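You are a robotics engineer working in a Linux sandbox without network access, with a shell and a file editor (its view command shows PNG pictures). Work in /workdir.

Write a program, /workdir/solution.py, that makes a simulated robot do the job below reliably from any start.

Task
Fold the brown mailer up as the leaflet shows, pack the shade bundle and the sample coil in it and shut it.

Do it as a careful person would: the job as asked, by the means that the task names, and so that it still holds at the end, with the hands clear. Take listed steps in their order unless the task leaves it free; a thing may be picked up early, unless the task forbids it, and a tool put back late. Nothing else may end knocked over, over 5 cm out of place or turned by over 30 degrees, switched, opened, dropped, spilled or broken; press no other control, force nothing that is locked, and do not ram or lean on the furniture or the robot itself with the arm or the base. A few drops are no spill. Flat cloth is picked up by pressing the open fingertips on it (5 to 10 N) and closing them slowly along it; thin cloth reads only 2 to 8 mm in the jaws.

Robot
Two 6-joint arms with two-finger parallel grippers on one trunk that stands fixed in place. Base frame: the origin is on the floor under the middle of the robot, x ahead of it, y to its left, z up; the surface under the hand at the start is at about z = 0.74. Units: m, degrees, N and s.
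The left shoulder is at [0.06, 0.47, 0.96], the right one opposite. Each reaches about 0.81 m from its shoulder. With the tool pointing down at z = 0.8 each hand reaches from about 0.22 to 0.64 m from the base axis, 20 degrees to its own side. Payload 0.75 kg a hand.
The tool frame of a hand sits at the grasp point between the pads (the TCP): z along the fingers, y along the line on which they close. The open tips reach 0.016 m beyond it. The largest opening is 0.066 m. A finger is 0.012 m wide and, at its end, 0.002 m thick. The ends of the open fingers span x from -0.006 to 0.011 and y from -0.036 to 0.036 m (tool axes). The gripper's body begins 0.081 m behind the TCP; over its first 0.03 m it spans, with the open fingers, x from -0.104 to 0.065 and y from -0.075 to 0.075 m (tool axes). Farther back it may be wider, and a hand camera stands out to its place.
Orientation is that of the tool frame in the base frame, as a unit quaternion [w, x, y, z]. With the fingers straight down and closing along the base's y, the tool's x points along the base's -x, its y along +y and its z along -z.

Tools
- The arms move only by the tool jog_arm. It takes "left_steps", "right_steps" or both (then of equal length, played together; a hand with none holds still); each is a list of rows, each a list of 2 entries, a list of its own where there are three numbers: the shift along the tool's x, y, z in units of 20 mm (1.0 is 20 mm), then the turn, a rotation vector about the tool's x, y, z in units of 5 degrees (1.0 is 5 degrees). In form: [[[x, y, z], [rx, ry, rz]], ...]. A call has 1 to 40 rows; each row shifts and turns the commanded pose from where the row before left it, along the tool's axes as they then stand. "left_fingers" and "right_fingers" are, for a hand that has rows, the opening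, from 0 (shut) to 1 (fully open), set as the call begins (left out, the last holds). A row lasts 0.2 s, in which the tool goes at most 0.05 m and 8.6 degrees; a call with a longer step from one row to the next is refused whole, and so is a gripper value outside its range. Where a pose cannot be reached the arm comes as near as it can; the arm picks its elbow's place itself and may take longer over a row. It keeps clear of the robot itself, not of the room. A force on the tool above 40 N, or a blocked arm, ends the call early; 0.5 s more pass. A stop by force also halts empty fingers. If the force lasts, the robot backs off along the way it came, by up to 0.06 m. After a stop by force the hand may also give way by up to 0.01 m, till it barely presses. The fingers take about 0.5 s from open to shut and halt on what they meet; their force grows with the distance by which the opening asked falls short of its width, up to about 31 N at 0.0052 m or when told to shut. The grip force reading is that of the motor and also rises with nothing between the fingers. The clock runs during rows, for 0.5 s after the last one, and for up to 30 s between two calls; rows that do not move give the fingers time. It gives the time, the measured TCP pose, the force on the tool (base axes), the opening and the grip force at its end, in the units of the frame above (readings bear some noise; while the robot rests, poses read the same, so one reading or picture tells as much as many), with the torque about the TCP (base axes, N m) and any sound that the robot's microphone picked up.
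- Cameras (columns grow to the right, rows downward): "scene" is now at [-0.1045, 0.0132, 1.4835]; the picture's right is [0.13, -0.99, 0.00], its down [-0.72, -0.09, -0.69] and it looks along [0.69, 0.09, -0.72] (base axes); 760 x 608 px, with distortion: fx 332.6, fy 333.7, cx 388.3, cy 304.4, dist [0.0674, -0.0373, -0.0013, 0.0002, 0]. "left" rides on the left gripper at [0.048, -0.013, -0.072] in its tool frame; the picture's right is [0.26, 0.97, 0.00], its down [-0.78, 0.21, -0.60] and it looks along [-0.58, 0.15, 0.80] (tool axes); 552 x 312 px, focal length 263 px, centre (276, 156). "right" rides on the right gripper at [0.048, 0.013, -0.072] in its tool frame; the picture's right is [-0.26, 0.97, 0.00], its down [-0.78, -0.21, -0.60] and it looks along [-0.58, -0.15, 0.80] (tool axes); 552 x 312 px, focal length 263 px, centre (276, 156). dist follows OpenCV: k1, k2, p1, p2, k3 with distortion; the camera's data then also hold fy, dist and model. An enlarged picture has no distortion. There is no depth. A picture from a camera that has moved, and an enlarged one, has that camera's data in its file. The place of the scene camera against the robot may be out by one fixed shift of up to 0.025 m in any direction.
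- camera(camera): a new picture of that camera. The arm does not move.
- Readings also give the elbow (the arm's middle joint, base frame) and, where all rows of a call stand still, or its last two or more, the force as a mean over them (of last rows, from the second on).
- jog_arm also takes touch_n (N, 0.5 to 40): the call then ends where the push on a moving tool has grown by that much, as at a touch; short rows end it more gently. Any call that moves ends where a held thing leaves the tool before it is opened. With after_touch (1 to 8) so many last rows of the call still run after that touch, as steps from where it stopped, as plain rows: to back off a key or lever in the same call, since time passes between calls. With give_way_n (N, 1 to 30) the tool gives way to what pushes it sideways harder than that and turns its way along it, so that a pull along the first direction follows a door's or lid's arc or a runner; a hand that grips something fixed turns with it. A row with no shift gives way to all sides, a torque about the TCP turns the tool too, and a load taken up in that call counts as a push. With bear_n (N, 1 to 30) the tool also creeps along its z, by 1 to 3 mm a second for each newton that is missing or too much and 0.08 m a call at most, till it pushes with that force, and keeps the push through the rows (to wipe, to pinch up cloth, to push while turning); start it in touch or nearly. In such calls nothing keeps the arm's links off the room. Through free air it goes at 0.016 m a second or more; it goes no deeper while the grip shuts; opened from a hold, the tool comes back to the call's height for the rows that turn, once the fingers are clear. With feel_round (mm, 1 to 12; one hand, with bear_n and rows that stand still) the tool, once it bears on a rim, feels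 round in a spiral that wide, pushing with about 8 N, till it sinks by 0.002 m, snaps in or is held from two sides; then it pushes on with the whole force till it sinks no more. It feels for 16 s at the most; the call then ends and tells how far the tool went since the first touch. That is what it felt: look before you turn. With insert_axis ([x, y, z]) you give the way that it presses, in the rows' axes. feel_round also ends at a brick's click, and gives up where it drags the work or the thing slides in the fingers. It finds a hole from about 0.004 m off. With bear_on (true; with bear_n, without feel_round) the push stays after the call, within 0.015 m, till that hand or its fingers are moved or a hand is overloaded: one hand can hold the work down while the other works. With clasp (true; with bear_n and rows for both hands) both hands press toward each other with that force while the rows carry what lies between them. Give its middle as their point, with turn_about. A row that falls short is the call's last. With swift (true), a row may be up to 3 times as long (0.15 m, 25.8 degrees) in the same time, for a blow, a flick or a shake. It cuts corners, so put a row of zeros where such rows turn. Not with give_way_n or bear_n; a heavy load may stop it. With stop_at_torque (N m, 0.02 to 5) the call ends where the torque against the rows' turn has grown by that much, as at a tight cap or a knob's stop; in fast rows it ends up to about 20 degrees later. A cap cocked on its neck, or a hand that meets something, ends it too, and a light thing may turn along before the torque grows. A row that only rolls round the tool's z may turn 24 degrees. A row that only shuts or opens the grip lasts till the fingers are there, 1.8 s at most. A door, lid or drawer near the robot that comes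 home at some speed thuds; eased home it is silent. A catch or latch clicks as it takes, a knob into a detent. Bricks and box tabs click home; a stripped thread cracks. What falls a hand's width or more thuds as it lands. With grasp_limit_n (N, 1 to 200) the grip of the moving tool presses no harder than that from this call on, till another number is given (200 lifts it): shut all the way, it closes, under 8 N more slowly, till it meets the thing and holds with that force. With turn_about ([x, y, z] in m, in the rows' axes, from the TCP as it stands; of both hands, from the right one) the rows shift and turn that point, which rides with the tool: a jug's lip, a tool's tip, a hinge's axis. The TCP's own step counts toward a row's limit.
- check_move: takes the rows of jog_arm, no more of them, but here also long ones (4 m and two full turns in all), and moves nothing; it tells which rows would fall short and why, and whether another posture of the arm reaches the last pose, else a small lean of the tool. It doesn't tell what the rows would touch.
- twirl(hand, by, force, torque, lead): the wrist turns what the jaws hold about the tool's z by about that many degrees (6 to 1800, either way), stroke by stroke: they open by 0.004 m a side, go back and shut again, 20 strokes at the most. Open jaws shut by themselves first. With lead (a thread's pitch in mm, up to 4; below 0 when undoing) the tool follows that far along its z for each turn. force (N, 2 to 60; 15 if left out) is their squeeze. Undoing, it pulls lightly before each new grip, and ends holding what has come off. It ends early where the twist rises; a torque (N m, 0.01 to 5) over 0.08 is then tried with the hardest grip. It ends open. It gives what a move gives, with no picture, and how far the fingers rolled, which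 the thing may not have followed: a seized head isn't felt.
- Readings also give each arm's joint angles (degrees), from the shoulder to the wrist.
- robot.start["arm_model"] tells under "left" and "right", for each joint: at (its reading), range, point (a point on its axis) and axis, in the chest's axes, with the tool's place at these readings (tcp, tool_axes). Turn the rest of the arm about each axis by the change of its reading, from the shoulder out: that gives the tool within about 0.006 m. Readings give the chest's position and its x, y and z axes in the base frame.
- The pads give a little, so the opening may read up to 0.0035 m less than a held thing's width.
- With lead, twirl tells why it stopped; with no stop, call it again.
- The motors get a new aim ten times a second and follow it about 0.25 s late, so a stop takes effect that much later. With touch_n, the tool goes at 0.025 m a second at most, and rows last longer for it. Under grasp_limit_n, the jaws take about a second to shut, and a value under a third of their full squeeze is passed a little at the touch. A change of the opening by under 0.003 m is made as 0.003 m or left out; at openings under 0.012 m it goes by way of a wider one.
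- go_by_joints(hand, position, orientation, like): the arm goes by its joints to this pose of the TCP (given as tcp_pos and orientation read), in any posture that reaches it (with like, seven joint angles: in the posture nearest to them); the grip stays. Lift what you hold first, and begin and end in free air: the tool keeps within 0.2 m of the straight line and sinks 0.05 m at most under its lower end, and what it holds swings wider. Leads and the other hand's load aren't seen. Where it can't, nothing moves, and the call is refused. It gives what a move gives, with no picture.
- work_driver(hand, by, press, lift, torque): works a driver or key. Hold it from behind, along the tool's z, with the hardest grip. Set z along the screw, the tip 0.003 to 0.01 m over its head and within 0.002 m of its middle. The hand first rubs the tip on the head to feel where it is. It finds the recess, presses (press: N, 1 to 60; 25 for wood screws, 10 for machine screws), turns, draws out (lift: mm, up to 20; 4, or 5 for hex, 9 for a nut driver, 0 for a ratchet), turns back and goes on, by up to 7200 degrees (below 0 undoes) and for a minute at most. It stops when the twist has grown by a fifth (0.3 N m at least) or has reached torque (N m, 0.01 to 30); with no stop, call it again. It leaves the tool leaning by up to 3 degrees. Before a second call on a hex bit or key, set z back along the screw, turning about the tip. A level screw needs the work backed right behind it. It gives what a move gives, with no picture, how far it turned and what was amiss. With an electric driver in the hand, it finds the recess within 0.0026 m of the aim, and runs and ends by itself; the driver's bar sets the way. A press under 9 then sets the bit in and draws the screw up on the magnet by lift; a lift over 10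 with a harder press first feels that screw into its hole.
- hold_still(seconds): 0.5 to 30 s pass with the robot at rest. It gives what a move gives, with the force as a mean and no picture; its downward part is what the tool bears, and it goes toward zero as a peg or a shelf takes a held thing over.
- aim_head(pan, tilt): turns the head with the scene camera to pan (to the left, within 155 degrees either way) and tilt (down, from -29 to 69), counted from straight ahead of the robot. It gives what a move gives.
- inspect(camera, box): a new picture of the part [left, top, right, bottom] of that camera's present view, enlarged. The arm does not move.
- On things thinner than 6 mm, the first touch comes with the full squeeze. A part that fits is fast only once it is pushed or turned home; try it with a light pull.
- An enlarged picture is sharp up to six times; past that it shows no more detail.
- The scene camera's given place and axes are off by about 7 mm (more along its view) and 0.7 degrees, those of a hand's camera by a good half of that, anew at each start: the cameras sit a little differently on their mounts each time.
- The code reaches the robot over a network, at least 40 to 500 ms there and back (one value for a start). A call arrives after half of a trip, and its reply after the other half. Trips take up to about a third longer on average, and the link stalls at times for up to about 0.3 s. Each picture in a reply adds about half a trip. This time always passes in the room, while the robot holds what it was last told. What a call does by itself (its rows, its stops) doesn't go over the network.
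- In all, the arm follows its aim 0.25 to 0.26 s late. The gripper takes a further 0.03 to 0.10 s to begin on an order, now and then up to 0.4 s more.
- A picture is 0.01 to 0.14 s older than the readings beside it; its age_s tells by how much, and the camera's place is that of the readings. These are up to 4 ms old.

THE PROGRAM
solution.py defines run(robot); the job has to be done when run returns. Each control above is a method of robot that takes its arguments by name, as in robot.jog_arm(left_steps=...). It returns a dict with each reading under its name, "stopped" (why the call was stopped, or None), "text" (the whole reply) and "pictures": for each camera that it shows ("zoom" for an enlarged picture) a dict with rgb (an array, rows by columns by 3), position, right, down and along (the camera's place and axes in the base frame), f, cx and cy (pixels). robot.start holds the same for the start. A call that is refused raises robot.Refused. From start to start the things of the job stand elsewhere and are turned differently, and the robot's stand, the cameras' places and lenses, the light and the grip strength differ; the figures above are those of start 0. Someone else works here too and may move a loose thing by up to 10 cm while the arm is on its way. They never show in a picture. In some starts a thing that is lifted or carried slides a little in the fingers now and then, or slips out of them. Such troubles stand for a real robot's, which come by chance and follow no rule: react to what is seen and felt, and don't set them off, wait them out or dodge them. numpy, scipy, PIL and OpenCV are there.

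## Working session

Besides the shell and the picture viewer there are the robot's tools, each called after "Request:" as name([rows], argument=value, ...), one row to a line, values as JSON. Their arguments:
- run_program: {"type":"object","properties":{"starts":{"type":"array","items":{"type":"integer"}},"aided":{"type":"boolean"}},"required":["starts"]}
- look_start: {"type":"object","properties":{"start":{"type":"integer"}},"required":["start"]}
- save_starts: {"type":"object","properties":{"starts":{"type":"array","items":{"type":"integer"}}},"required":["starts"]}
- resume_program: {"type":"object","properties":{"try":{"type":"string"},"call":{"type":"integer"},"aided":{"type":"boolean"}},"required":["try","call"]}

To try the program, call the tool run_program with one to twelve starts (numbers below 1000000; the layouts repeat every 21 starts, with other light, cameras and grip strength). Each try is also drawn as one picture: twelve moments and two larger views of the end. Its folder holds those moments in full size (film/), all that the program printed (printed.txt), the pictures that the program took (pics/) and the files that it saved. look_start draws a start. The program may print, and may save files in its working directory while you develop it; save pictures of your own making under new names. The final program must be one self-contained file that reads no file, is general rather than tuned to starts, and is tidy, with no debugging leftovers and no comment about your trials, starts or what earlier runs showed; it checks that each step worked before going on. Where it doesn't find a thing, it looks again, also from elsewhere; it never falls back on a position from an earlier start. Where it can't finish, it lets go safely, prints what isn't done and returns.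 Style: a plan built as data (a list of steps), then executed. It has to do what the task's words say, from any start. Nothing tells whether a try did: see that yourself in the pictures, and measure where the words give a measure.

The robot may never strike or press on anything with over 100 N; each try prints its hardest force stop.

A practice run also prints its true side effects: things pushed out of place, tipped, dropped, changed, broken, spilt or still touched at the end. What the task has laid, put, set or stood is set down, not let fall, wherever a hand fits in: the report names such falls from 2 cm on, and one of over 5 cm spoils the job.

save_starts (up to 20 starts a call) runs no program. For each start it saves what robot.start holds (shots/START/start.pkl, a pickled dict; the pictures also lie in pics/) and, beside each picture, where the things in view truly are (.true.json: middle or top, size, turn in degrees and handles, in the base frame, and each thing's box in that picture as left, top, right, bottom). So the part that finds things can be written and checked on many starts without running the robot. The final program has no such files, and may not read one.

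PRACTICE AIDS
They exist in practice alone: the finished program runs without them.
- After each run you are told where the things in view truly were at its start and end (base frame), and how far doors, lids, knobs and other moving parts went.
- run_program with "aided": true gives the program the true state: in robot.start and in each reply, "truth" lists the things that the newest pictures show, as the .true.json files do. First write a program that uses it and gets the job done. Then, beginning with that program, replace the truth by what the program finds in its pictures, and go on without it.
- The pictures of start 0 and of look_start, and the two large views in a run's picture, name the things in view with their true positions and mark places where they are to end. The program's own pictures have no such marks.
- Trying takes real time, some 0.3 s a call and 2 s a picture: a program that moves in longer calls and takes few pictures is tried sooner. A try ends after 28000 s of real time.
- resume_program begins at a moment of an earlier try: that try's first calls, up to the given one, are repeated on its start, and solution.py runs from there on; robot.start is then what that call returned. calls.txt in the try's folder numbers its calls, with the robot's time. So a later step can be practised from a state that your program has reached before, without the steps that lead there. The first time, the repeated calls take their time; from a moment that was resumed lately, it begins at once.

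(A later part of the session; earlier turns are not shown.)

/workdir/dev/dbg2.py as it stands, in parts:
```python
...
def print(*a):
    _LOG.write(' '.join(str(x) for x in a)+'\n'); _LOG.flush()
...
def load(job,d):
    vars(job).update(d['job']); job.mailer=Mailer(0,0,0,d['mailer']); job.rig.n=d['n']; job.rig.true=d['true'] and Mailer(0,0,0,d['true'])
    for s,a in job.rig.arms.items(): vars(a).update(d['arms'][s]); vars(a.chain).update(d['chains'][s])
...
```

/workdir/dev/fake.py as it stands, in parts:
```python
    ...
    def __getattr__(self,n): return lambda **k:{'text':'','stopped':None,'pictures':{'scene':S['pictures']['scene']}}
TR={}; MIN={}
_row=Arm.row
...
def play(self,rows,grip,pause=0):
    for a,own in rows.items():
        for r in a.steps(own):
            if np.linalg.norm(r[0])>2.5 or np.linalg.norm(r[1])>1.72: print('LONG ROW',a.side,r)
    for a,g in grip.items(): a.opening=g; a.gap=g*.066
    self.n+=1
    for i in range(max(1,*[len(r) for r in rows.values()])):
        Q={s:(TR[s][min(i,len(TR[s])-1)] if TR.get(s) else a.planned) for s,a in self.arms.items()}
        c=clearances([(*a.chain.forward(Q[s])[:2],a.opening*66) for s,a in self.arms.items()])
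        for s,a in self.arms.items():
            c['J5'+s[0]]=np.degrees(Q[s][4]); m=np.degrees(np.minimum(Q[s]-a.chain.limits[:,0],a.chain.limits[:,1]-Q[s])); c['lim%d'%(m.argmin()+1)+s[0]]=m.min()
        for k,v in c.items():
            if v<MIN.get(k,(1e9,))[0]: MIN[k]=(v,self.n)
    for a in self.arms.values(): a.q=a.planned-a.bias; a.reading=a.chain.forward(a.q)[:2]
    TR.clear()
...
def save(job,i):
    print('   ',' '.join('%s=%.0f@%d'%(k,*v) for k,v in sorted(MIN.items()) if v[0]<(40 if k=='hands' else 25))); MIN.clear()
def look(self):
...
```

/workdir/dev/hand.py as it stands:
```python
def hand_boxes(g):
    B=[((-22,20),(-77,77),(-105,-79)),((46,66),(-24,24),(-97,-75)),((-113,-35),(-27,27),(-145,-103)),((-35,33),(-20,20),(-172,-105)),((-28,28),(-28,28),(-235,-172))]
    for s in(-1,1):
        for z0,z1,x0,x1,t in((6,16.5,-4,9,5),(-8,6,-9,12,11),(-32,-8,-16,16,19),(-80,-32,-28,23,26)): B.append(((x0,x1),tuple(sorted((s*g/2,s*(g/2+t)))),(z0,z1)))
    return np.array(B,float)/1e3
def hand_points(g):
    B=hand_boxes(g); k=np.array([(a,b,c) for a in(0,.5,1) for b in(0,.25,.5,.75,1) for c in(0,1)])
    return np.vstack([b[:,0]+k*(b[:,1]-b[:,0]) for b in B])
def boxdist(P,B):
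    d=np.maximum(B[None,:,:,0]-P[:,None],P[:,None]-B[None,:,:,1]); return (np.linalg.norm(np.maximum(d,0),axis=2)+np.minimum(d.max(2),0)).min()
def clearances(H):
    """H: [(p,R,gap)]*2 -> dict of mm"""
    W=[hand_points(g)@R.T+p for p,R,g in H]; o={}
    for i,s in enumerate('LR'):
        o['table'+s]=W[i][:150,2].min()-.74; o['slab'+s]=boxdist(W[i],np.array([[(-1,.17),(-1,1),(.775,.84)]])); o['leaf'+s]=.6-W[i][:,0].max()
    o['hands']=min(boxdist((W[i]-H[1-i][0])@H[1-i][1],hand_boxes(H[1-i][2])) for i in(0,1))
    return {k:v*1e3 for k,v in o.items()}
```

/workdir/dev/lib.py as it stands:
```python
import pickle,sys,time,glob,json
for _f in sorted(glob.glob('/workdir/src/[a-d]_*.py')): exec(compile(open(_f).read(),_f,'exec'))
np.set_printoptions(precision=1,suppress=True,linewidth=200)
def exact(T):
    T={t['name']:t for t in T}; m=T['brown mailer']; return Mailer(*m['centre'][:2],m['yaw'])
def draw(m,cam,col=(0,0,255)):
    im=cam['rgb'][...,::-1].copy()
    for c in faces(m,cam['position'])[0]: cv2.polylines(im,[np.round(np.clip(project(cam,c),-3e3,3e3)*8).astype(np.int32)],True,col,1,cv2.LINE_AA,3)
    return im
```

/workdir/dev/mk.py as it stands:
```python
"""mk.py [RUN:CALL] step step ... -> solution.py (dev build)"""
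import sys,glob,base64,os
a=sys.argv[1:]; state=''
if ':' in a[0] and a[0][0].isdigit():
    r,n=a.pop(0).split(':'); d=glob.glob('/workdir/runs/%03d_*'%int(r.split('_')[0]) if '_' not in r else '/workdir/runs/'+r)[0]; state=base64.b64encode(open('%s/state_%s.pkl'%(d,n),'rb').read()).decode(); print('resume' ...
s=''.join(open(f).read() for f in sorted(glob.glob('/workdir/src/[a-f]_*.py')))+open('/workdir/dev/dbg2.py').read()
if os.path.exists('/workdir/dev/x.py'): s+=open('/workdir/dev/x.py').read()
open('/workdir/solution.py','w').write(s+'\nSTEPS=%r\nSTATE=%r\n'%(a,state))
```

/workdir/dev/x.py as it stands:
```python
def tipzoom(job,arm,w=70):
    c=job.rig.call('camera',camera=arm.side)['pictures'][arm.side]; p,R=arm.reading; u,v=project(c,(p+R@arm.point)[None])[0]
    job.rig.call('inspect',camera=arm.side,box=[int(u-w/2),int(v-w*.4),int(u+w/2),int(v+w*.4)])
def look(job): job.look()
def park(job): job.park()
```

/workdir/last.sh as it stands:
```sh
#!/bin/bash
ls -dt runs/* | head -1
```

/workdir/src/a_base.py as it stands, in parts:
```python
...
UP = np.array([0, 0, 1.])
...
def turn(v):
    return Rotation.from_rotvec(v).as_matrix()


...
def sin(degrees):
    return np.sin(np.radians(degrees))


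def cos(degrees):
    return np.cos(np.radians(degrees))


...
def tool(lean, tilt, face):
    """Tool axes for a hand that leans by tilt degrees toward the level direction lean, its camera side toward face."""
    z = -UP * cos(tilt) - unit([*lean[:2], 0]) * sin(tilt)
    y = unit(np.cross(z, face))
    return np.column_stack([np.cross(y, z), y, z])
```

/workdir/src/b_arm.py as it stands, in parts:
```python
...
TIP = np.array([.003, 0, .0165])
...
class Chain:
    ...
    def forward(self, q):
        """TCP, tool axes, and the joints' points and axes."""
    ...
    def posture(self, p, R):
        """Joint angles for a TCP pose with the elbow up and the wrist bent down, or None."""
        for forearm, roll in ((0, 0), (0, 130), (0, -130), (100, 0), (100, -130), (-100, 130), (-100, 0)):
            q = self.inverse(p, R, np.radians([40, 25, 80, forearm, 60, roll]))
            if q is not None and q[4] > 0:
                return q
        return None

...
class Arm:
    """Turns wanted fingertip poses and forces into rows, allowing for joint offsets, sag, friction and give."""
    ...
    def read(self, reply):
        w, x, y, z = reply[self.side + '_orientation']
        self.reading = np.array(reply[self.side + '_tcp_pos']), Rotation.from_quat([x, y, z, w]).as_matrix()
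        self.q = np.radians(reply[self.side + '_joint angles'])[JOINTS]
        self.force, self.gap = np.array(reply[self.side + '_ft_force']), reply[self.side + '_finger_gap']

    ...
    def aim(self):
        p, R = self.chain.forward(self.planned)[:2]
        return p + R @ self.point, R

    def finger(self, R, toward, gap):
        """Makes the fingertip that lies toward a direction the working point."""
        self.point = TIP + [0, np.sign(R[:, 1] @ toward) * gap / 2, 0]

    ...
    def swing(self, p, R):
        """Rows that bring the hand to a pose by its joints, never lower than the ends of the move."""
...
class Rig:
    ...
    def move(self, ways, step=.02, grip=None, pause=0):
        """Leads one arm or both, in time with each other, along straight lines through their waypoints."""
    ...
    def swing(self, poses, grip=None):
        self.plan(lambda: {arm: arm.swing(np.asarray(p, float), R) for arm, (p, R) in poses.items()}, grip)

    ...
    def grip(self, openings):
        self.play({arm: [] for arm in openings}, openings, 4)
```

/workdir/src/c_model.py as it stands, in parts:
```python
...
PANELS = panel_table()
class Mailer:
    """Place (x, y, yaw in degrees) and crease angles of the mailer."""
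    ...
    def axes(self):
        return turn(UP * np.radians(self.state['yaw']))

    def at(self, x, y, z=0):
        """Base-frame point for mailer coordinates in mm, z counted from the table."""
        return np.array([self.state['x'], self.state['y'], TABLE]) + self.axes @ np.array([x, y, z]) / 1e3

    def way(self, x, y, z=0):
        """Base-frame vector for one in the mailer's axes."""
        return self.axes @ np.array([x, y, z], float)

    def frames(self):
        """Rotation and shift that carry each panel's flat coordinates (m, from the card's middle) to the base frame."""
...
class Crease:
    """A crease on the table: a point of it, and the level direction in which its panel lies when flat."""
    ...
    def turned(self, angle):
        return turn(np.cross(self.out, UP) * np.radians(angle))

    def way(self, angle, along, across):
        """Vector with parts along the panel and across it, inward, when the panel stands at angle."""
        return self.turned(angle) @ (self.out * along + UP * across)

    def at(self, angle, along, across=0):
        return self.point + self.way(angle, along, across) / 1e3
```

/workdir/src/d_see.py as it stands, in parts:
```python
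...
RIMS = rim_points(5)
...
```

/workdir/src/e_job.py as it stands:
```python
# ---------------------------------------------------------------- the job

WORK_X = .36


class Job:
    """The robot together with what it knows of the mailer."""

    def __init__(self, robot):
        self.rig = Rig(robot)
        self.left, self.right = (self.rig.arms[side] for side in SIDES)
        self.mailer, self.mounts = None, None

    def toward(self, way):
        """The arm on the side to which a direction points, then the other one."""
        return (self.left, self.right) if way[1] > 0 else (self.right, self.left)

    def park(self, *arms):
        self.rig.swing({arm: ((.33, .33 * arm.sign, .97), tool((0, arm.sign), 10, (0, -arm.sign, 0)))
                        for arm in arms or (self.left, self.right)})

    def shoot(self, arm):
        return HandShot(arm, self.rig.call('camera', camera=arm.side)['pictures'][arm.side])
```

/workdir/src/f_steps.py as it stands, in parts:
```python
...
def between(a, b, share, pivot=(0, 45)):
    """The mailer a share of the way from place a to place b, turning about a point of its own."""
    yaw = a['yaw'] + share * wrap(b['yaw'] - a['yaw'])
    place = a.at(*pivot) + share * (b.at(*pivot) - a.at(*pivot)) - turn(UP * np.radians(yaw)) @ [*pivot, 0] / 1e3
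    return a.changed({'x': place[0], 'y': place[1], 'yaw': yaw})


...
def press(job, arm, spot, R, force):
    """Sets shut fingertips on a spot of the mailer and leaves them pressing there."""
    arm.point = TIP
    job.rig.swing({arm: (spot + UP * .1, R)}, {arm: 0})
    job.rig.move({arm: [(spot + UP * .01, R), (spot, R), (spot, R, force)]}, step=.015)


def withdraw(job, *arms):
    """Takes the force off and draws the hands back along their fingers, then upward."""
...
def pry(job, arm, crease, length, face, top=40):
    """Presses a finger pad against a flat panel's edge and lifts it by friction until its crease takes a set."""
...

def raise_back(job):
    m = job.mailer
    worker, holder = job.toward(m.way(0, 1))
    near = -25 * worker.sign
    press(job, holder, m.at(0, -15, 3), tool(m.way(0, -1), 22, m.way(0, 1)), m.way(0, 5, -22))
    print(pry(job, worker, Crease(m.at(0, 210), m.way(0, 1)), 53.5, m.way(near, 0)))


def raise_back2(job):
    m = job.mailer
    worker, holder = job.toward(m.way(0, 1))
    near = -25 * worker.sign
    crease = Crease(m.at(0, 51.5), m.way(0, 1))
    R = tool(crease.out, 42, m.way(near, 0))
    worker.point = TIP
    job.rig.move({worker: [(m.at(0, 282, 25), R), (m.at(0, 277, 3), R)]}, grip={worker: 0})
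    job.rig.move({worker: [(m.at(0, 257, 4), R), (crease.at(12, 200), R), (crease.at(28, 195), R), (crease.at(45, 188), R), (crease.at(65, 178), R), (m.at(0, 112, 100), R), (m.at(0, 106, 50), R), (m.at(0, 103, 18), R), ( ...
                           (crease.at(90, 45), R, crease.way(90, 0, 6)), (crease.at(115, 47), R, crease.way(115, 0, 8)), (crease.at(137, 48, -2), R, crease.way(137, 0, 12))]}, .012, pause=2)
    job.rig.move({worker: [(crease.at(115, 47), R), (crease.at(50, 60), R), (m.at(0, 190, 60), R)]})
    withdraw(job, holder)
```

```bash
cd /workdir; python3 - <<'EOF'
s=open('src/f_steps.py').read()
i=s.index('def raise_back2(job):')
s=s[:i]+'''def raise_back2(job):
    m = job.mailer
    worker, holder = job.toward(m.way(0, 1))
    crease, face = Crease(m.at(0, 51.5, 1.4), m.way(0, 1)), m.way(-worker.sign, 0)
    R = tool(crease.out, 42, face)

    def pinch(angle, slope, radius):
        return crease.at(angle, radius) + crease.way(slope, .0415, 0), tool(crease.out, 90 - slope, face)
    worker.finger(R, crease.out, .024)
    job.rig.move({worker: [(m.at(0, 278, 25), R), (m.at(0, 272, 2), R)]}, grip={worker: .024 / .066})
    job.rig.move({worker: [(m.at(0, 252, 3), R), (m.at(0, 248, 20), R), pinch(8, 48, 158.5)]}, .01)
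    worker.point = TIP
    job.rig.move({worker: [pinch(8, 48, 158.5)]}, .005, grip={worker: 0}, pause=3)
    job.rig.move({worker: [pinch(a, np.interp(a, (0, 60, 110), (48, 55, 95)), np.interp(a, (0, 110), (158.5, 155))) for a in range(20, 111, 10)]}, .015)


def raise_back3(job):
    m = job.mailer
    worker, holder = job.toward(m.way(0, 1))
    crease, face = Crease(m.at(0, 51.5, 1.4), m.way(0, 1)), m.way(-worker.sign, 0)

    def pinch(angle, slope, radius):
        return crease.at(angle, radius) + crease.way(slope, .0415, 0), tool(crease.out, 90 - slope, face)
    job.rig.move({worker: [pinch(a, np.interp(a, (0, 60, 110), (48, 70, 95)), 157) for a in (100, 85, 70, 55)]})
    R = tool(crease.out, 45, face)
    job.rig.move({worker: [pinch(55, 68, 157), (m.at(0, 195, 205), worker.aim[1])]}, grip={worker: .5})
    job.rig.move({worker: [(m.at(0, 225, 170), R), (m.at(0, 200, 60), R), (m.at(0, 170, 12), R), (m.at(0, 128, 10), R), (crease.at(65, 44), R, crease.way(65, 0, 4)),
                           (crease.at(90, 45), R, crease.way(90, 0, 6)), (crease.at(115, 47), R, crease.way(115, 0, 8)), (crease.at(137, 48, -2), R, crease.way(137, 0, 12))]}, .015, grip={worker: 0}, pause=2)
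    job.rig.move({worker: [(crease.at(115, 47), R), (crease.at(60, 50), R), (m.at(0, 190, 40), R)]})
    withdraw(job, holder)


'''
open('src/f_steps.py','w').write(s)
EOF
python3 dev/mk.py begin calibrate 'assume(job,x=.36,y=-.045,yaw=0)' raise_front raise_back raise_back2 raise_back3 && python3 dev/fake.py 2 | tail -8; python3 dev/mk.py 43:72 'raise_back2!!' 'raise_back3!!' park look
```

```text
  File "solution.py", line 702, in raise_back2
  File "solution.py", line 760, in move
  File "solution.py", line 263, in move
  File "solution.py", line 246, in plan
  File "solution.py", line 261, in make
  File "solution.py", line 178, in line
Trouble: the left arm cannot follow its path

resume runs/043_start2 72
```

Request:
resume_program(try="runs/043_start2", call=72, aided=true)

```text
start 2: the program ran to its end; ended at 232 s after 15 calls; force stops 0; side effects: mailer is still touched; mailer flap is still touched; mailer front is still touched; picture: runs/045_start2/film.png
truly, at the start (base frame, m): brown mailer middle [0.341, -0.035, 0.741], turned -90.0 degrees; shade bundle middle [0.622, -0.321, 0.748], turned -50.0 degrees; brown mailer inside top [0.345, -0.035, 0.743], turned -90.0 degrees; sample coil middle [0.448, 0.323, 0.749], turned 30.0 degrees; brown mailer right inner wall middle [0.342, -0.223, 0.741], turned to -0.0 degrees (shut 90.0, open 0.0); brown mailer right wall top middle [0.342, -0.191, 0.741], turned to -0.0 degrees (shut 90.0, open 0.0); brown mailer right outer wall middle [0.342, -0.158, 0.741], turned to -0.0 degrees (shut 90.0, open 0.0); brown mailer right back ear middle [0.421, -0.147, 0.741], turned to 0.0 degrees (shut 90.0, open 0.0); brown mailer left wall top middle [0.341, 0.121, 0.741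], turned to -0.0 degrees (shut 90.0, open 0.0); brown mailer right front ear middle [0.262, -0.147, 0.741], turned to -0.0 degrees (shut 90.0, open 0.0); brown mailer left inner wall middle [0.341, 0.153, 0.741], turned to -0.0 degrees (shut 90.0, open 0.0); brown mailer left outer wall middle [0.341, 0.088, 0.741], turned to -0.0 degrees (shut 90.0, open 0.0); brown mailer left front ear middle [0.262, 0.077, 0.741], turned to -0.0 degrees (shut 90.0, open 0.0); brown mailer left back ear middle [0.421, 0.078, 0.741], turned to 0.0 degrees (shut 90.0, open 0.0); brown mailer right lid wing middle [0.502, -0.138, 0.741], turned to 0.0 degrees (shut 90.0, open 0.0); brown mailer back wall middle [0.423, -0.035, 0.741], turned to -0.0 degrees (shut 90.0, open 0.0)
truly, at the end (base frame, m): brown mailer middle [0.356, -0.043, 0.741], turned -4.0 degrees; shade bundle middle [0.622, -0.321, 0.748], turned -50.0 degrees; brown mailer inside top [0.356, -0.039, 0.743], turned -4.0 degrees; sample coil middle [0.448, 0.323, 0.749], turned 30.0 degrees; brown mailer tuck flap middle [0.358, -0.017, 0.924], turned to -11.8 degrees (shut 90.0, open 0.0); brown mailer front wall middle [0.351, -0.104, 0.769], turned to 70.2 degrees (shut 90.0, open 0.0); brown mailer back wall middle [0.36, 0.005, 0.771], turned to 95.5 degrees (shut 90.0, open 0.0); brown mailer lid middle [0.359, -0.007, 0.849], turned to 5.8 degrees (shut 90.0, open 0.0); brown mailer left front ear middle [0.239, -0.096, 0.768], turned to -0.9 degrees (shut 90.0, open 0.0); brown mailer right front ear middle [0.464, -0.113, 0.768], turned to -0.9 degrees (shut 90.0, open 0.0); brown mailer left outer wall middle [0.233, -0.034, 0.742], turned to 0.2 degrees (shut 90.0, open 0.0); brown mailer right outer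 wall middle [0.479, -0.052, 0.742], turned to 0.2 degrees (shut 90.0, open 0.0); brown mailer left back ear middle [0.247, 0.014, 0.769], turned to 0.1 degrees (shut 90.0, open 0.0); brown mailer right lid wing middle [0.462, -0.015, 0.849], turned to 0.1 degrees (shut 90.0, open 0.0); brown mailer left lid wing middle [0.255, 0.0, 0.849], turned to 0.1 degrees (shut 90.0, open 0.0); brown mailer right wall top middle [0.511, -0.055, 0.742], turned to 0.1 degrees (shut 90.0, open 0.0)
truly, parts that move: brown mailer right inner wall turns from 90 (shut) to 0 (open) degrees: -0 at the start, -0 to -0 on the way, -0 at the end; brown mailer right wall top turns from 90 (shut) to 0 (open) degrees: -0 at the start, -0 to 0.1 on the way, 0.1 at the end; brown mailer right outer wall turns from 90 (shut) to 0 (open) degrees: -0 at the start, -0 to 0.2 on the way, 0.2 at the end; brown mailer right back ear turns from 90 (shut) to 0 (open) degrees: 0 at the start, 0 to 0.1 on the way, 0.1 at the end; brown mailer left wall top turns from 90 (shut) to 0 (open) degrees: -0 at the start, -0 to -0 on the way, -0 at the end; brown mailer right front ear turns from 90 (shut) to 0 (open) degrees: -0 at the start, -1 to -0 on the way, -0.9 at the end; brown mailer left inner wall turns from 90 (shut) to 0 (open) degrees: -0 at the start, -0 to -0 on the way, -0 at the end; brown mailer left outer wall turns from 90 (shut) to 0 (open) degrees: -0 at the start, -0 to 0.2 on the way, 0.2 at the end
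```

```bash
cd /workdir; cat $(./last.sh)/log.txt
```

```text
== raise_back2
[73] l [ 0 278 25] e[0 0 0] F[ 1 -1 3] M(357,-45,-4.0) F=71 T=11 Lfe=-1 Rfe=-1
[74] l [ -1 271 2] e[-1 -1 0] F[-4 4 5] M(357,-45,-4.0) F=71 T=11
[75] l [ -2 252 3] e[-1 0 0] F[-3 1 2] M(357,-45,-4.0) F=71 T=11
[76] l [ -1 249 18] e[ 0 1 -2] F[ 2 0 -5] M(357,-45,-4.3) F=71 B=3 Lid=2 T=12
[77] l [ -2 239 52] e[-1 2 -3] F[-1 2 -3] M(357,-45,-4.3) F=71 B=8 Lid=7 T=15
[78] l [ -3 229 57] e[-2 -7 3] F[ 2 -5 2] M(357,-45,-4.3) F=71 B=6 Lid=8 T=29
[79] l [ -3 220 86] e[-6 -6 -2] F[ 1 -5 -6] M(356,-44,-3.7) F=70 B=15 Lid=10 T=23
[80] l [ -3 208 108] e[-5 -3 -5] F[ 0 -3 -7] M(356,-43,-3.7 t1) F=70 B=22 Lid=10 T=18
[81] l [ -3 194 129] e[-5 -1 -7] F[ 0 -2 -8] M(356,-43,-3.7 t2) F=70 B=30 Lid=10 T=11
[82] l [ -4 176 148] e[-5 1 -7] F[-1 1 -6] M(356,-43,-4.0 t1) F=70 B=40 Lid=10 T=4
[83] l [ -4 153 165] e[-5 1 -6] F[-6 4 -4] M(356,-43,-4.0 t1) F=70 B=52 Lid=8 T=-3
[84] l [ -3 123 180] e[-5 2 -6] F[-5 5 -2] M(356,-43,-4.0) F=70 B=63 Lid=8 T=-5
[85] l [ -4 92 189] e[-5 2 -5] F[-7 7 -4] M(356,-43,-4.3) F=70 B=74 Lid=7 T=-7
[86] l [ -4 59 193] e[-5 1 -5] F[-8 8 -5] M(356,-43,-4.3) F=70 B=85 Lid=6 T=-10
[87] l [ -4 25 191] e[-5 1 -4] F[-10 11 -4] M(356,-43,-4.3) F=70 B=96 Lid=6 T=-12
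   for i in range(min(len(w) for w in ways.values())): _move(self,{a:[w[i]] for a,w in ways.items()},step,grip if i==0 else None)
                                                        ~~~~~^^^^^^^^^^^^^^^^^^^^^^^^^^^^^^^^^^^^^^^^^^^^^^^^^^^^^^^^^^^^^^^^^^^^^
  File "solution.py", line 263, in move
    self.plan(make, grip, pause)
    ~~~~~~~~~^^^^^^^^^^^^^^^^^^^
  File "solution.py", line 246, in plan
    rows = make()
  File "solution.py", line 261, in make
    rows[arm] += arm.line(*w, count)
                 ~~~~~~~~^^^^^^^^^^^
  File "solution.py", line 178, in line
    raise Trouble(f'the {self.side} arm cannot follow its path')
<run_path>.Trouble: the left arm cannot follow its path
```

```bash
cd /workdir; python3 - <<'EOF'
s=open('src/f_steps.py').read()
s=s.replace("pinch(a, np.interp(a, (0, 60, 110), (48, 55, 95)), np.interp(a, (0, 110), (158.5, 155))) for a in range(20, 111, 10)]","pinch(a, np.interp(a, (0, 45, 105), (48, 50, 82)), np.interp(a, (0, 30), (158.5, 152))) for a in range(15, 106, 10)]")
s=s.replace("pinch(a, np.interp(a, (0, 60, 110), (48, 70, 95)), 157) for a in (100, 85, 70, 55)]","pinch(a, np.interp(a, (55, 105), (62, 82)), 153) for a in (85, 70, 55)]")
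s=s.replace("pinch(55, 68, 157), (m.at(0, 195, 205)","pinch(55, 62, 153), (m.at(0, 185, 200)")
open('src/f_steps.py','w').write(s)
EOF
python3 dev/mk.py begin calibrate 'assume(job,x=.36,y=-.045,yaw=0)' raise_front raise_back raise_back2 raise_back3 && python3 dev/fake.py 2 | tail -8; python3 dev/mk.py 43:72 'raise_back2!' 'raise_back3!!' park look
```

```text
    hands=40@42
   saved 46
== raise_back2
    lim2l=24@50
   saved 50
== raise_back3
    hands=28@53 tableL=23@53
   saved 55
resume runs/043_start2 72
```

Request:
resume_program(try="runs/043_start2", call=72, aided=true)

```text
start 2: the program ran to its end; ended at 259 s after 25 calls; force stops 0; side effects: none; picture: runs/046_start2/film.png
truly, at the start (base frame, m): brown mailer middle [0.341, -0.035, 0.741], turned -90.0 degrees; shade bundle middle [0.622, -0.321, 0.748], turned -50.0 degrees; brown mailer inside top [0.345, -0.035, 0.743], turned -90.0 degrees; sample coil middle [0.448, 0.323, 0.749], turned 30.0 degrees; brown mailer right inner wall middle [0.342, -0.223, 0.741], turned to -0.0 degrees (shut 90.0, open 0.0); brown mailer right wall top middle [0.342, -0.191, 0.741], turned to -0.0 degrees (shut 90.0, open 0.0); brown mailer right outer wall middle [0.342, -0.158, 0.741], turned to -0.0 degrees (shut 90.0, open 0.0); brown mailer right back ear middle [0.421, -0.147, 0.741], turned to 0.0 degrees (shut 90.0, open 0.0); brown mailer left wall top middle [0.341, 0.121, 0.741], turned to -0.0 degrees (shut 90.0, open 0.0); brown mailer right front ear middle [0.262, -0.147, 0.741], turned to -0.0 degrees (shut 90.0, open 0.0); brown mailer left inner wall middle [0.341, 0.153, 0.741], turned to -0.0 degrees (shut 90.0, open 0.0); brown mailer left outer wall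 middle [0.341, 0.088, 0.741], turned to -0.0 degrees (shut 90.0, open 0.0); brown mailer left front ear middle [0.262, 0.077, 0.741], turned to -0.0 degrees (shut 90.0, open 0.0); brown mailer left back ear middle [0.421, 0.078, 0.741], turned to 0.0 degrees (shut 90.0, open 0.0); brown mailer right lid wing middle [0.502, -0.138, 0.741], turned to 0.0 degrees (shut 90.0, open 0.0); brown mailer back wall middle [0.423, -0.035, 0.741], turned to -0.0 degrees (shut 90.0, open 0.0)
truly, at the end (base frame, m): brown mailer middle [0.358, -0.048, 0.741], turned -7.0 degrees; shade bundle middle [0.622, -0.321, 0.748], turned -50.0 degrees; brown mailer inside top [0.359, -0.045, 0.743], turned -7.0 degrees; sample coil middle [0.448, 0.323, 0.749], turned 30.0 degrees; brown mailer tuck flap middle [0.379, 0.119, 0.882], turned to -15.2 degrees (shut 90.0, open 0.0); brown mailer left lid wing middle [0.27, 0.077, 0.83], turned to 0.1 degrees (shut 90.0, open 0.0); brown mailer front wall middle [0.351, -0.109, 0.769], turned to 70.3 degrees (shut 90.0, open 0.0); brown mailer lid middle [0.372, 0.064, 0.83], turned to -11.8 degrees (shut 90.0, open 0.0); brown mailer right front ear middle [0.462, -0.123, 0.768], turned to -0.9 degrees (shut 90.0, open 0.0); brown mailer left front ear middle [0.239, -0.096, 0.768], turned to -0.9 degrees (shut 90.0, open 0.0); brown mailer right lid wing middle [0.475, 0.052, 0.83], turned to 0.1 degrees (shut 90.0, open 0.0); brown mailer left back ear middle [0.255, 0.03, 0.766], turned to -0.1 degrees (shut 90.0, open 0.0); brown mailer back wall middle [0.366, 0.017, 0.767], turned to 60.3 degrees (shut 90.0, open 0.0); brown mailer right outer wall middle [0.48, -0.064, 0.742], turned to 0.3 degrees (shut 90.0, open 0.0); brown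 mailer left outer wall middle [0.236, -0.033, 0.742], turned to 0.2 degrees (shut 90.0, open 0.0); brown mailer right wall top middle [0.513, -0.068, 0.742], turned to -0.1 degrees (shut 90.0, open 0.0)
truly, parts that move: brown mailer right inner wall turns from 90 (shut) to 0 (open) degrees: -0 at the start, -0 to -0 on the way, -0 at the end; brown mailer right wall top turns from 90 (shut) to 0 (open) degrees: -0 at the start, -0.1 to 0.1 on the way, -0.1 at the end; brown mailer right outer wall turns from 90 (shut) to 0 (open) degrees: -0 at the start, -0 to 0.9 on the way, 0.3 at the end; brown mailer right back ear turns from 90 (shut) to 0 (open) degrees: 0 at the start, -0.1 to 0.1 on the way, -0.1 at the end; brown mailer left wall top turns from 90 (shut) to 0 (open) degrees: -0 at the start, -0 to -0 on the way, -0 at the end; brown mailer right front ear turns from 90 (shut) to 0 (open) degrees: -0 at the start, -1 to -0 on the way, -0.9 at the end; brown mailer left inner wall turns from 90 (shut) to 0 (open) degrees: -0 at the start, -0 to -0 on the way, -0 at the end; brown mailer left outer wall turns from 90 (shut) to 0 (open) degrees: -0 at the start, -0 to 0.8 on the way, 0.2 at the end
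```

```bash
cd /workdir; cat $(./last.sh)/log.txt
```

```text
== raise_back2
[73] l [ -1 272 2] e[-1 0 0] F[-3 1 4] M(357,-45,-4.0) F=71 T=11 Lfe=-1 Rfe=-1
[74] l [ -1 238 51] e[-1 2 -3] F[ 0 2 -4] M(357,-45,-4.0) F=71 B=8 Lid=7 T=15
[75] l [ -4 229 57] e[-2 -7 3] F[ 3 -7 1] M(357,-45,-4.3) F=71 B=7 Lid=8 T=30
[76] l [ -4 17 189] e[-5 -1 -1] F[-8 10 -1] M(356,-44,-4.0) F=70 B=101 Lid=4 T=-20
   saved 76
== raise_back3
[77] l [ -3 73 192] e[-4 -2 -2] F[ 5 -6 -1] M(356,-44,-4.0) F=70 B=83 Lid=3 T=-10
[78] l [ -3 117 182] e[-4 -1 -2] F[ 5 -5 -1] M(356,-44,-4.0) F=70 B=68 Lid=3 T=-3
[79] l [ -3 155 162] e[-4 -3 -1] F[ 4 -4 0] M(356,-44,-4.3) F=70 B=54 Lid=3 T=4
[80] l [ -1 157 163] e[-1 -1 -1] F[ 5 -4 -1] M(356,-44,-4.3) F=70 B=51 Lid=1 T=1
[81] l [ -2 185 197] e[-2 0 -3] F[ 0 -1 -2] M(356,-44,-4.3) F=70 B=45 T=1
[82] l [ 0 225 171] e[0 1 1] F[0 0 2] M(356,-44,-4.3) F=70 B=45 T=1
[83] l [ -2 198 60] e[-2 -1 0] F[-3 1 2] M(356,-44,-4.3) F=70 B=45 T=1
[84] l [-10 176 13] e[1 1 1] F[-3 2 3] M(358,-50,-7.1) F=70 B=48 T=-15
[85] l [-11 132 9] e[-2 -1 -1] F[-4 4 3] M(358,-50,-7.1) F=70 B=54 Lid=1 T=-15
[86] l [-12 69 42] e[-6 -6 1] F[ 0 1 -4] M(358,-50,-7.1) F=70 B=78 Lid=4 T=-15
[87] l [-9 51 46] e[-5 -4 0] F[-5 7 1] M(358,-49,-7.1) F=70 B=92 Lid=1 T=-15
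[88] l [-7 34 44] e[-3 -1 0] F[-4 10 4] M(358,-49,-7.1) F=70 B=113 Lid=-5 T=-15
[89] l [-5 22 36] e[-3 1 0] F[-5 14 10] M(358,-49,-7.1) F=70 B=131 Lid=-36 T=-15
[90] l [-3 36 43] e[ 0 1 -1] F[ 6 -2 -2] M(358,-49,-7.1) F=70 B=110 Lid=-15 T=-15
[91] l [-6 80 43] e[ 0 0 -2] F[ 5 -3 -4] M(358,-49,-7.1) F=70 B=84 Lid=-12 T=-15
[92] l [-12 194 39] e[ 0 0 -1] F[ 4 -2 -3] M(358,-49,-7.1) F=70 B=61 Lid=-12 T=-15
[93] r [ 0 -12 6] e[1 0 3] F[-1 -2 -1] M(358,-48,-7.1) F=70 B=60 Lid=-12 T=-15
[94] r [ 0 -24 30] e[ 0 0 -1] F[ 3 4 -4] M(358,-48,-7.1) F=70 B=60 Lid=-12 T=-15
[95] r [ 0 -32 135] e[ 0 -2 -2] F[ 0 0 -2] M(358,-48,-7.1) F=70 B=60 Lid=-12 T=-15
   saved 95
== park
   saved 96
== look
[97] look M(358,-48,-7.1) F=70 B=60 Lid=-12 T=-15
   saved 97
```

```bash
cd /workdir; python3 - <<'EOF'
s=open('src/f_steps.py').read()
i=s.index('def raise_back(job):')
s=s[:i]+'''def raise_back(job):
    m = job.mailer
    worker, holder = job.toward(m.way(0, 1))
    crease, face = Crease(m.at(0, 51.5, 1.4), m.way(0, 1)), m.way(-worker.sign, 0)
    press(job, holder, m.at(0, -15, 3), tool(-crease.out, 22, crease.out), m.way(0, 5, -22))
    print(pry(job, worker, Crease(m.at(0, 210), crease.out), 53.5, face))

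    def pinch(angle, slope, radius):
        return crease.at(angle, radius) + crease.way(slope, .0415, 0), tool(crease.out, 90 - slope, face)
    R = tool(crease.out, 42, face)
    worker.finger(R, crease.out, .024)
    job.rig.move({worker: [(m.at(0, 278, 25), R), (m.at(0, 272, 2), R)]}, grip={worker: .024 / .066})
    job.rig.move({worker: [(m.at(0, 252, 3), R), (m.at(0, 248, 20), R), pinch(8, 48, 158.5)]}, .01)
    worker.point = TIP
    job.rig.move({worker: [pinch(8, 48, 158.5)]}, .005, grip={worker: 0}, pause=3)
    job.rig.move({worker: [pinch(a, np.interp(a, (45, 105), (50, 82)), np.interp(a, (0, 30), (158.5, 152))) for a in range(15, 106, 10)]
                  + [pinch(a, np.interp(a, (50, 105), (58, 82)), 153) for a in (85, 68, 50)]}, .015)
    job.rig.move({worker: [pinch(50, 58, 153), (m.at(0, 205, 190), worker.aim[1])]}, grip={worker: .5})


def raise_back2(job):
    m = job.mailer
    worker, holder = job.toward(m.way(0, 1))
    crease = Crease(m.at(0, 51.5, 1.4), m.way(0, 1))
    R = tool(crease.out, 44, -crease.out)
    job.rig.swing({worker: (m.at(0, 250, 170), R)}, {worker: 0})
    job.rig.move({worker: [(m.at(0, 240, 12), R), (m.at(0, 135, 12), R)]})
    job.rig.move({worker: [(crease.at(t, r, -5), R, crease.way(t, 0, force))
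                           for t, r, force in ((65, 40, 4), (90, 42, 7), (115, 44, 10), (140, 46, 15))]}, .01, pause=2)
    job.rig.move({worker: [(crease.at(115, 44, -5), R), (crease.at(65, 40, -5), R), (m.at(0, 135, 15), R), (m.at(0, 245, 15), R), (m.at(0, 255, 150), R)]})
    withdraw(job, holder)


def pinch_front(job, arm, x, lean, slope=80):
    """Takes the front wall between the fingers from above, x mm from its middle."""
    m = job.mailer
    crease, side = Crease(m.at(x, -51.5, 1.4), m.way(0, -1)), m.way(-arm.sign, 0)
    R = crease.turned(m['front'] - 90) @ tool(side, lean, -side)
    arm.point, spot = TIP, crease.at(m['front'], 36)
    job.rig.swing({arm: (spot - R[:, 2] * .03 + UP * .06, R)}, {arm: .5})
    job.rig.move({arm: [(spot - R[:, 2] * .035, R), (spot, R)]}, .015)
    job.rig.grip({arm: 0})
    job.rig.move({arm: [(crease.at(slope, 36), crease.turned(slope - m['front']) @ R)]})


def let_go(job, arm):
    job.rig.move({arm: [arm.aim]}, grip={arm: .5}, pause=2)
    withdraw(job, arm)


def carry_box(job, arm, goal):
    m, (p, R) = job.mailer, arm.aim
    path = [between(m, goal, share, (0, 0)) for share in np.linspace(0, 1, 7)]
    way = [(k.at(*(p - m.at(0, 0)) @ m.axes * 1e3) + UP * .004, k.axes @ m.axes.T @ R) for k in path]
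    job.rig.move({arm: way + [(way[-1][0] - UP * .004, way[-1][1])]}, .015)
    job.mailer = path[-1]


def face_robot(job):
    arm = job.toward(job.mailer.way(0, -1))[0]
    pinch_front(job, arm, 28 * arm.sign, 0, 75)
    carry_box(job, arm, Mailer(BOX_X, 0, -90))
    let_go(job, arm)


def hold_box(job, arm):
    pinch_front(job, arm, -42 * arm.sign, 35)
    job.rig.move({arm: [(*arm.aim, -14 * UP)]})


def fold_ear(job, arm, wall):
    m, s = job.mailer, -arm.sign
    y = -1 if wall == 'front' else 1
    crease, side = Crease(m.at(90 * s, 51.5 * y, 1.4), m.way(0, y)), m.way(s, 0)
    slope = 80 if wall == 'front' else m[wall]
    way = []
    for t, radius, force in ((-35, 42, 0), (0, 35, 0), (30, 33, 1), (60, 33, 2), (90, 33, 3), (120, 33, 4), (152, 33, 5)):
        lean = side * cos(t / 5) - crease.out * sin(t / 5)
        way.append((crease.at(slope, 26, radius * sin(t)) + side * radius * cos(t) / 1e3, tool(lean, 44, -lean),
                    force * (crease.way(slope, 0, cos(t)) - side * sin(t))))
    arm.point = TIP
    p, R, _ = way[0]
    job.rig.swing({arm: (p + side * .05 + UP * .08, R)}, {arm: 0})
    job.rig.move({arm: [(p + side * .04, R), way[0]]})
    job.rig.move({arm: way[1:]}, .01, pause=1)
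    job.rig.move({arm: [way[-2][:2], way[-3][:2], (way[-3][0] + side * .06 + UP * .02, R)]})


def ears(job, arm):
    fold_ear(job, arm, 'front')
    fold_ear(job, arm, 'back')


'''
open('src/f_steps.py','w').write(s)
s=open('src/e_job.py').read()
s=s.replace('WORK_X = .36\n','WORK_X, BOX_X = .36, .36\n'); open('src/e_job.py','w').write(s)
s=open('dev/fake.py').read()
s=s.replace("        for k,v in c.items():","""        m=self.job.mailer
        if m and CARDCHK:
            for name,(R,t) in m.frames().items():
                P=GRID[name]@R.T+t
                for s,a in self.arms.items():
                    p,Rt=a.chain.forward(Q[s])[:2]; c['~'+SHORT.get(name,name)+'_'+s[0]]=1e3*boxdist((P-p)@Rt,hand_boxes(a.opening*66))
        for k,v in c.items():""")
s=s.replace("TR={}; MIN={}","""TR={}; MIN={}; CARDCHK=len(sys.argv)>2
GRID={n:np.vstack([RIMS[n][1],np.array([(x,y,0) for x in np.arange(-220,220,8.) for y in np.arange(-110,265,8.) if cv2.pointPolygonTest(np.array(PANELS[n][3],np.float32),(x,y),False)>0]).reshape(-1,3)/1e3]) for n in PANELS}""")
s=s.replace("if v[0]<(40 if k=='hands' else 25)","if v[0]<(40 if k=='hands' else 10 if k[0]=='~' else 25)")
open('dev/fake.py','w').write(s)
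EOF
python3 dev/mk.py begin calibrate 'assume(job,x=.36,y=-.045,yaw=0,front=70,back=45)' raise_back2 'assume(job,back=62,lid=-12)' face_robot park 'hold_box(job,job.right)' 'fold_ear(job,job.left,"front")' 'fold_ear(job,job.left,"back")' && python3 dev/fake.py 2 c | tail -24
```

```text
    tableL=17@32 ~B_l=-4@33 ~Lid_l=-12@34 ~Lw_l=5@34 ~Rw_l=5@33 ~T_l=-20@33
   saved 35
== assume(job,back=62,lid=-12)
    
   saved 35
== face_robot
    lim6r=7@40 ~B_r=-4@40 ~F_r=-5@40 ~Lbe_r=8@40 ~Lid_r=-3@40 ~Lw_r=-1@40 ~T_r=7@40
   saved 42
== park
    lim6r=13@43
   saved 43
== hold_box(job,job.right)
Traceback (most recent call last):
  File "solution.py", line 842, in run
  File "<string>", line 1, in <module>
  File "solution.py", line 747, in hold_box
  File "solution.py", line 721, in pinch_front
  File "solution.py", line 813, in move
  File "solution.py", line 263, in move
  File "solution.py", line 246, in plan
  File "solution.py", line 261, in make
  File "solution.py", line 178, in line
Trouble: the right arm cannot follow its path
```

```bash
cd /workdir; cat > /tmp/q.py <<'EOF'
exec(open('/workdir/dev/lib.py').read())
import pickle
S=pickle.load(open('/workdir/shots/2/start.pkl','rb'))
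a=Arm(S,'right'); print(np.degrees(a.chain.limits))
for p in ((.31,-.03,.776),(.31,-.045,.776),(.35,-.045,.776)):
  for lean in (0,20,35):
    for face in ((0,1,0),(0,-1,0)):
      for pitch in (0,-10,-20):
        R=turn([0,np.radians(pitch),0])@tool((0,-1),lean,face); q=a.chain.posture(np.array(p)-R@TIP,R)
        print(p,lean,face,pitch,None if q is None else np.degrees(q).round())
EOF
python3 /tmp/q.py
```

```text
[[-175.  175.]
 [-104.   70.]
 [   2.  178.]
 [-175.  175.]
 [-105.  126.]
 [-175.  175.]]
(0.31, -0.03, 0.776) 0 (0, 1, 0) 0 [ 60.  42.  78.   0.  60. 150.]
(0.31, -0.03, 0.776) 0 (0, 1, 0) -10 [ 64.  39.  84. -11.  53. 161.]
(0.31, -0.03, 0.776) 0 (0, 1, 0) -20 [ 68.  38.  89. -25.  48. 174.]
(0.31, -0.03, 0.776) 0 (0, -1, 0) 0 [ 61.  43.  77.  -0.  61. -29.]
(0.31, -0.03, 0.776) 0 (0, -1, 0) -10 [ 64.  40.  82. -11.  54. -19.]
(0.31, -0.03, 0.776) 0 (0, -1, 0) -20 [ 68.  39.  87. -25.  49.  -6.]
(0.31, -0.03, 0.776) 20 (0, 1, 0) 0 [ 55.  34.  98.  21.  34. 130.]
(0.31, -0.03, 0.776) 20 (0, 1, 0) -10 [ 59.  32. 103.   5.  24. 143.]
(0.31, -0.03, 0.776) 20 (0, 1, 0) -20 [ 64.  31. 107. -27.  17. 174.]
(0.31, -0.03, 0.776) 20 (0, -1, 0) 0 [ 56.  34.  96.  20.  34. -49.]
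(0.31, -0.03, 0.776) 20 (0, -1, 0) -10 [ 60.  32. 101.   4.  24. -36.]
(0.31, -0.03, 0.776) 20 (0, -1, 0) -20 [ 64.  31. 106. -27.  18.  -6.]
(0.31, -0.03, 0.776) 35 (0, 1, 0) 0 [ 51.  32. 108.  64.  24.  85.]
(0.31, -0.03, 0.776) 35 (0, 1, 0) -10 [ 55.  30. 113.  79.  13.  67.]
(0.31, -0.03, 0.776) 35 (0, 1, 0) -20 [ 59.  30. 117. 151.   7.  -7.]
(0.31, -0.03, 0.776) 35 (0, -1, 0) 0 [ 52.  32. 107.  62.  24. -92.]
(0.31, -0.03, 0.776) 35 (0, -1, 0) -10 [  55.   30.  112.   74.   12. -108.]
(0.31, -0.03, 0.776) 35 (0, -1, 0) -20 [ 59.  30. 116. 149.   6. 175.]
(0.31, -0.045, 0.776) 0 (0, 1, 0) 0 [ 59.  40.  83.   0.  58. 149.]
(0.31, -0.045, 0.776) 0 (0, 1, 0) -10 [ 63.  37.  88. -12.  50. 160.]
(0.31, -0.045, 0.776) 0 (0, 1, 0) -20 [ 67.  36.  93. -26.  46. 175.]
(0.31, -0.045, 0.776) 0 (0, -1, 0) 0 [ 60.  41.  81.  -0.  58. -30.]
(0.31, -0.045, 0.776) 0 (0, -1, 0) -10 [ 64.  38.  87. -11.  51. -20.]
(0.31, -0.045, 0.776) 0 (0, -1, 0) -20 [ 68.  37.  91. -26.  47.  -6.]
(0.31, -0.045, 0.776) 20 (0, 1, 0) 0 [ 54.  32. 101.  22.  32. 127.]
(0.31, -0.045, 0.776) 20 (0, 1, 0) -10 [ 58.  30. 106.   6.  22. 141.]
(0.31, -0.045, 0.776) 20 (0, 1, 0) -20 None
(0.31, -0.045, 0.776) 20 (0, -1, 0) 0 [ 55.  32. 100.  21.  33. -52.]
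(0.31, -0.045, 0.776) 20 (0, -1, 0) -10 [ 59.  30. 105.   6.  23. -38.]
(0.31, -0.045, 0.776) 20 (0, -1, 0) -20 [ 63.  29. 109. -28.  16.  -5.]
(0.31, -0.045, 0.776) 35 (0, 1, 0) 0 [ 50.  31. 111.  67.  24.  81.]
(0.31, -0.045, 0.776) 35 (0, 1, 0) -10 [ 54.  29. 116.  85.  13.  59.]
(0.31, -0.045, 0.776) 35 (0, 1, 0) -20 [ 57.  29. 120. 151.   9.  -9.]
(0.31, -0.045, 0.776) 35 (0, -1, 0) 0 [ 51.  31. 110.  65.  24. -97.]
(0.31, -0.045, 0.776) 35 (0, -1, 0) -10 [  54.   29.  115.   81.   13. -116.]
(0.31, -0.045, 0.776) 35 (0, -1, 0) -20 [ 58.  28. 119. 150.   8. 173.]
(0.35, -0.045, 0.776) 0 (0, 1, 0) 0 [ 55.  43.  75.   0.  61. 145.]
(0.35, -0.045, 0.776) 0 (0, 1, 0) -10 [ 59.  40.  82. -11.  53. 155.]
(0.35, -0.045, 0.776) 0 (0, 1, 0) -20 [ 63.  39.  88. -25.  47. 169.]
(0.35, -0.045, 0.776) 0 (0, -1, 0) 0 [ 56.  44.  74.  -0.  62. -34.]
(0.35, -0.045, 0.776) 0 (0, -1, 0) -10 [ 59.  41.  81. -11.  54. -25.]
(0.35, -0.045, 0.776) 0 (0, -1, 0) -20 [ 63.  39.  86. -24.  48. -11.]
(0.35, -0.045, 0.776) 20 (0, 1, 0) 0 [ 50.  36.  94.  22.  37. 124.]
(0.35, -0.045, 0.776) 20 (0, 1, 0) -10 [ 54.  33. 100.  10.  25. 134.]
(0.35, -0.045, 0.776) 20 (0, 1, 0) -20 [ 58.  32. 105. -18.  16. 160.]
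(0.35, -0.045, 0.776) 20 (0, -1, 0) 0 [ 51.  36.  93.  21.  37. -55.]
(0.35, -0.045, 0.776) 20 (0, -1, 0) -10 [ 54.  33.  99.   9.  26. -45.]
(0.35, -0.045, 0.776) 20 (0, -1, 0) -20 [ 58.  32. 104. -18.  17. -19.]
(0.35, -0.045, 0.776) 35 (0, 1, 0) 0 [ 46.  34. 104.  59.  28.  85.]
(0.35, -0.045, 0.776) 35 (0, 1, 0) -10 [ 49.  32. 110.  72.  17.  70.]
(0.35, -0.045, 0.776) 35 (0, 1, 0) -20 [ 52.  31. 114. 119.   9.  19.]
(0.35, -0.045, 0.776) 35 (0, -1, 0) 0 [ 46.  34. 103.  58.  28. -93.]
(0.35, -0.045, 0.776) 35 (0, -1, 0) -10 [  50.   32.  109.   68.   17. -107.]
(0.35, -0.045, 0.776) 35 (0, -1, 0) -20 [  53.   31.  113.  115.    8. -156.]
```

```bash
cd /workdir; python3 - <<'EOF'
s=open('src/f_steps.py').read()
old=s[s.index('def pinch_front('):s.index('def let_go(')]
new='''def pinch_front(job, arm, x, lean):
    """Takes the front wall between the fingers from above, x mm from its middle, and holds it upright."""
    m = job.mailer
    side = m.way(-arm.sign, 0)
    R, arm.point = tool(side, lean, -side), TIP
    spot = m.at(x, -51.5 - 36 * cos(m['front']), 2 + 36 * sin(m['front']))
    job.rig.swing({arm: (spot - R[:, 2] * .035 + UP * .06, R)}, {arm: .7})
    job.rig.move({arm: [(spot - R[:, 2] * .035, R), (spot, R)]}, .015)
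    job.rig.grip({arm: 0})
    job.rig.move({arm: [(m.at(x, -51.5, 38), R)]})


'''
s=s.replace(old,new).replace("28 * arm.sign, 0, 75)","28 * arm.sign, 0)").replace("slope = 80 if wall","slope = 88 if wall")
open('src/f_steps.py','w').write(s)
EOF
sed -i 's/WORK_X, BOX_X = .36, .36/WORK_X, BOX_X = .36, .37/' src/e_job.py
python3 dev/mk.py begin calibrate 'assume(job,x=.36,y=-.045,yaw=0,front=70,back=45)' raise_back2 'assume(job,back=62,lid=-12)' face_robot park 'hold_box(job,job.right)' 'assume(job,front=88)' 'fold_ear(job,job.left,"front")' 'fold_ear(job,job.left,"back")' && python3 dev/fake.py 2 c | tail -16
```

```text
   saved 42
== park
    
   saved 43
== hold_box(job,job.right)
    J5r=23@45 ~F_r=-6@46 ~Rfe_r=4@46
   saved 48
== assume(job,front=88)
    
   saved 48
== fold_ear(job,job.left,"front")
    J5r=25@49 ~F_l=5@51 ~F_r=-2@49 ~Lfe_l=-3@51 ~Rfe_r=3@49
   saved 52
== fold_ear(job,job.left,"back")
    J5l=13@55 J5r=25@53 lim2l=25@54 tableL=18@54 ~F_r=-2@53 ~Lbe_l=-5@55 ~Rfe_r=3@53
   saved 56
```

```bash
cd /workdir; sed -i 's|lean = side \* cos(t / 5) - crease.out \* sin(t / 5)|lean = side * cos(t / 10) - crease.out * sin(t / 10)|' src/f_steps.py
python3 dev/mk.py begin calibrate 'assume(job,x=.37,y=0,yaw=-90,front=70,back=62,lid=-12)'  'hold_box(job,job.right)' 'assume(job,front=88)' 'fold_ear(job,job.left,"front")' 'fold_ear(job,job.left,"back")' && python3 dev/fake.py 2 c | tail -6; python3 dev/mk.py 42:66 'raise_back!' 'raise_back2!' park look 'face_robot!' park look 'hold_box(job,job.right)!' look 'fold_ear(job,job.left,"front")!!' 'fold_ear(job,job.left,"back")!!' look
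```

```text
== fold_ear(job,job.left,"front")
    J5r=25@36 ~F_l=1@38 ~F_r=-2@36 ~Lfe_l=-3@38 ~Rfe_r=3@36
   saved 39
== fold_ear(job,job.left,"back")
    J5l=24@42 J5r=25@40 tableL=18@41 ~B_l=10@42 ~F_r=-2@40 ~Lbe_l=-5@42 ~Rfe_r=3@40
   saved 43
resume runs/042_start2 66
```

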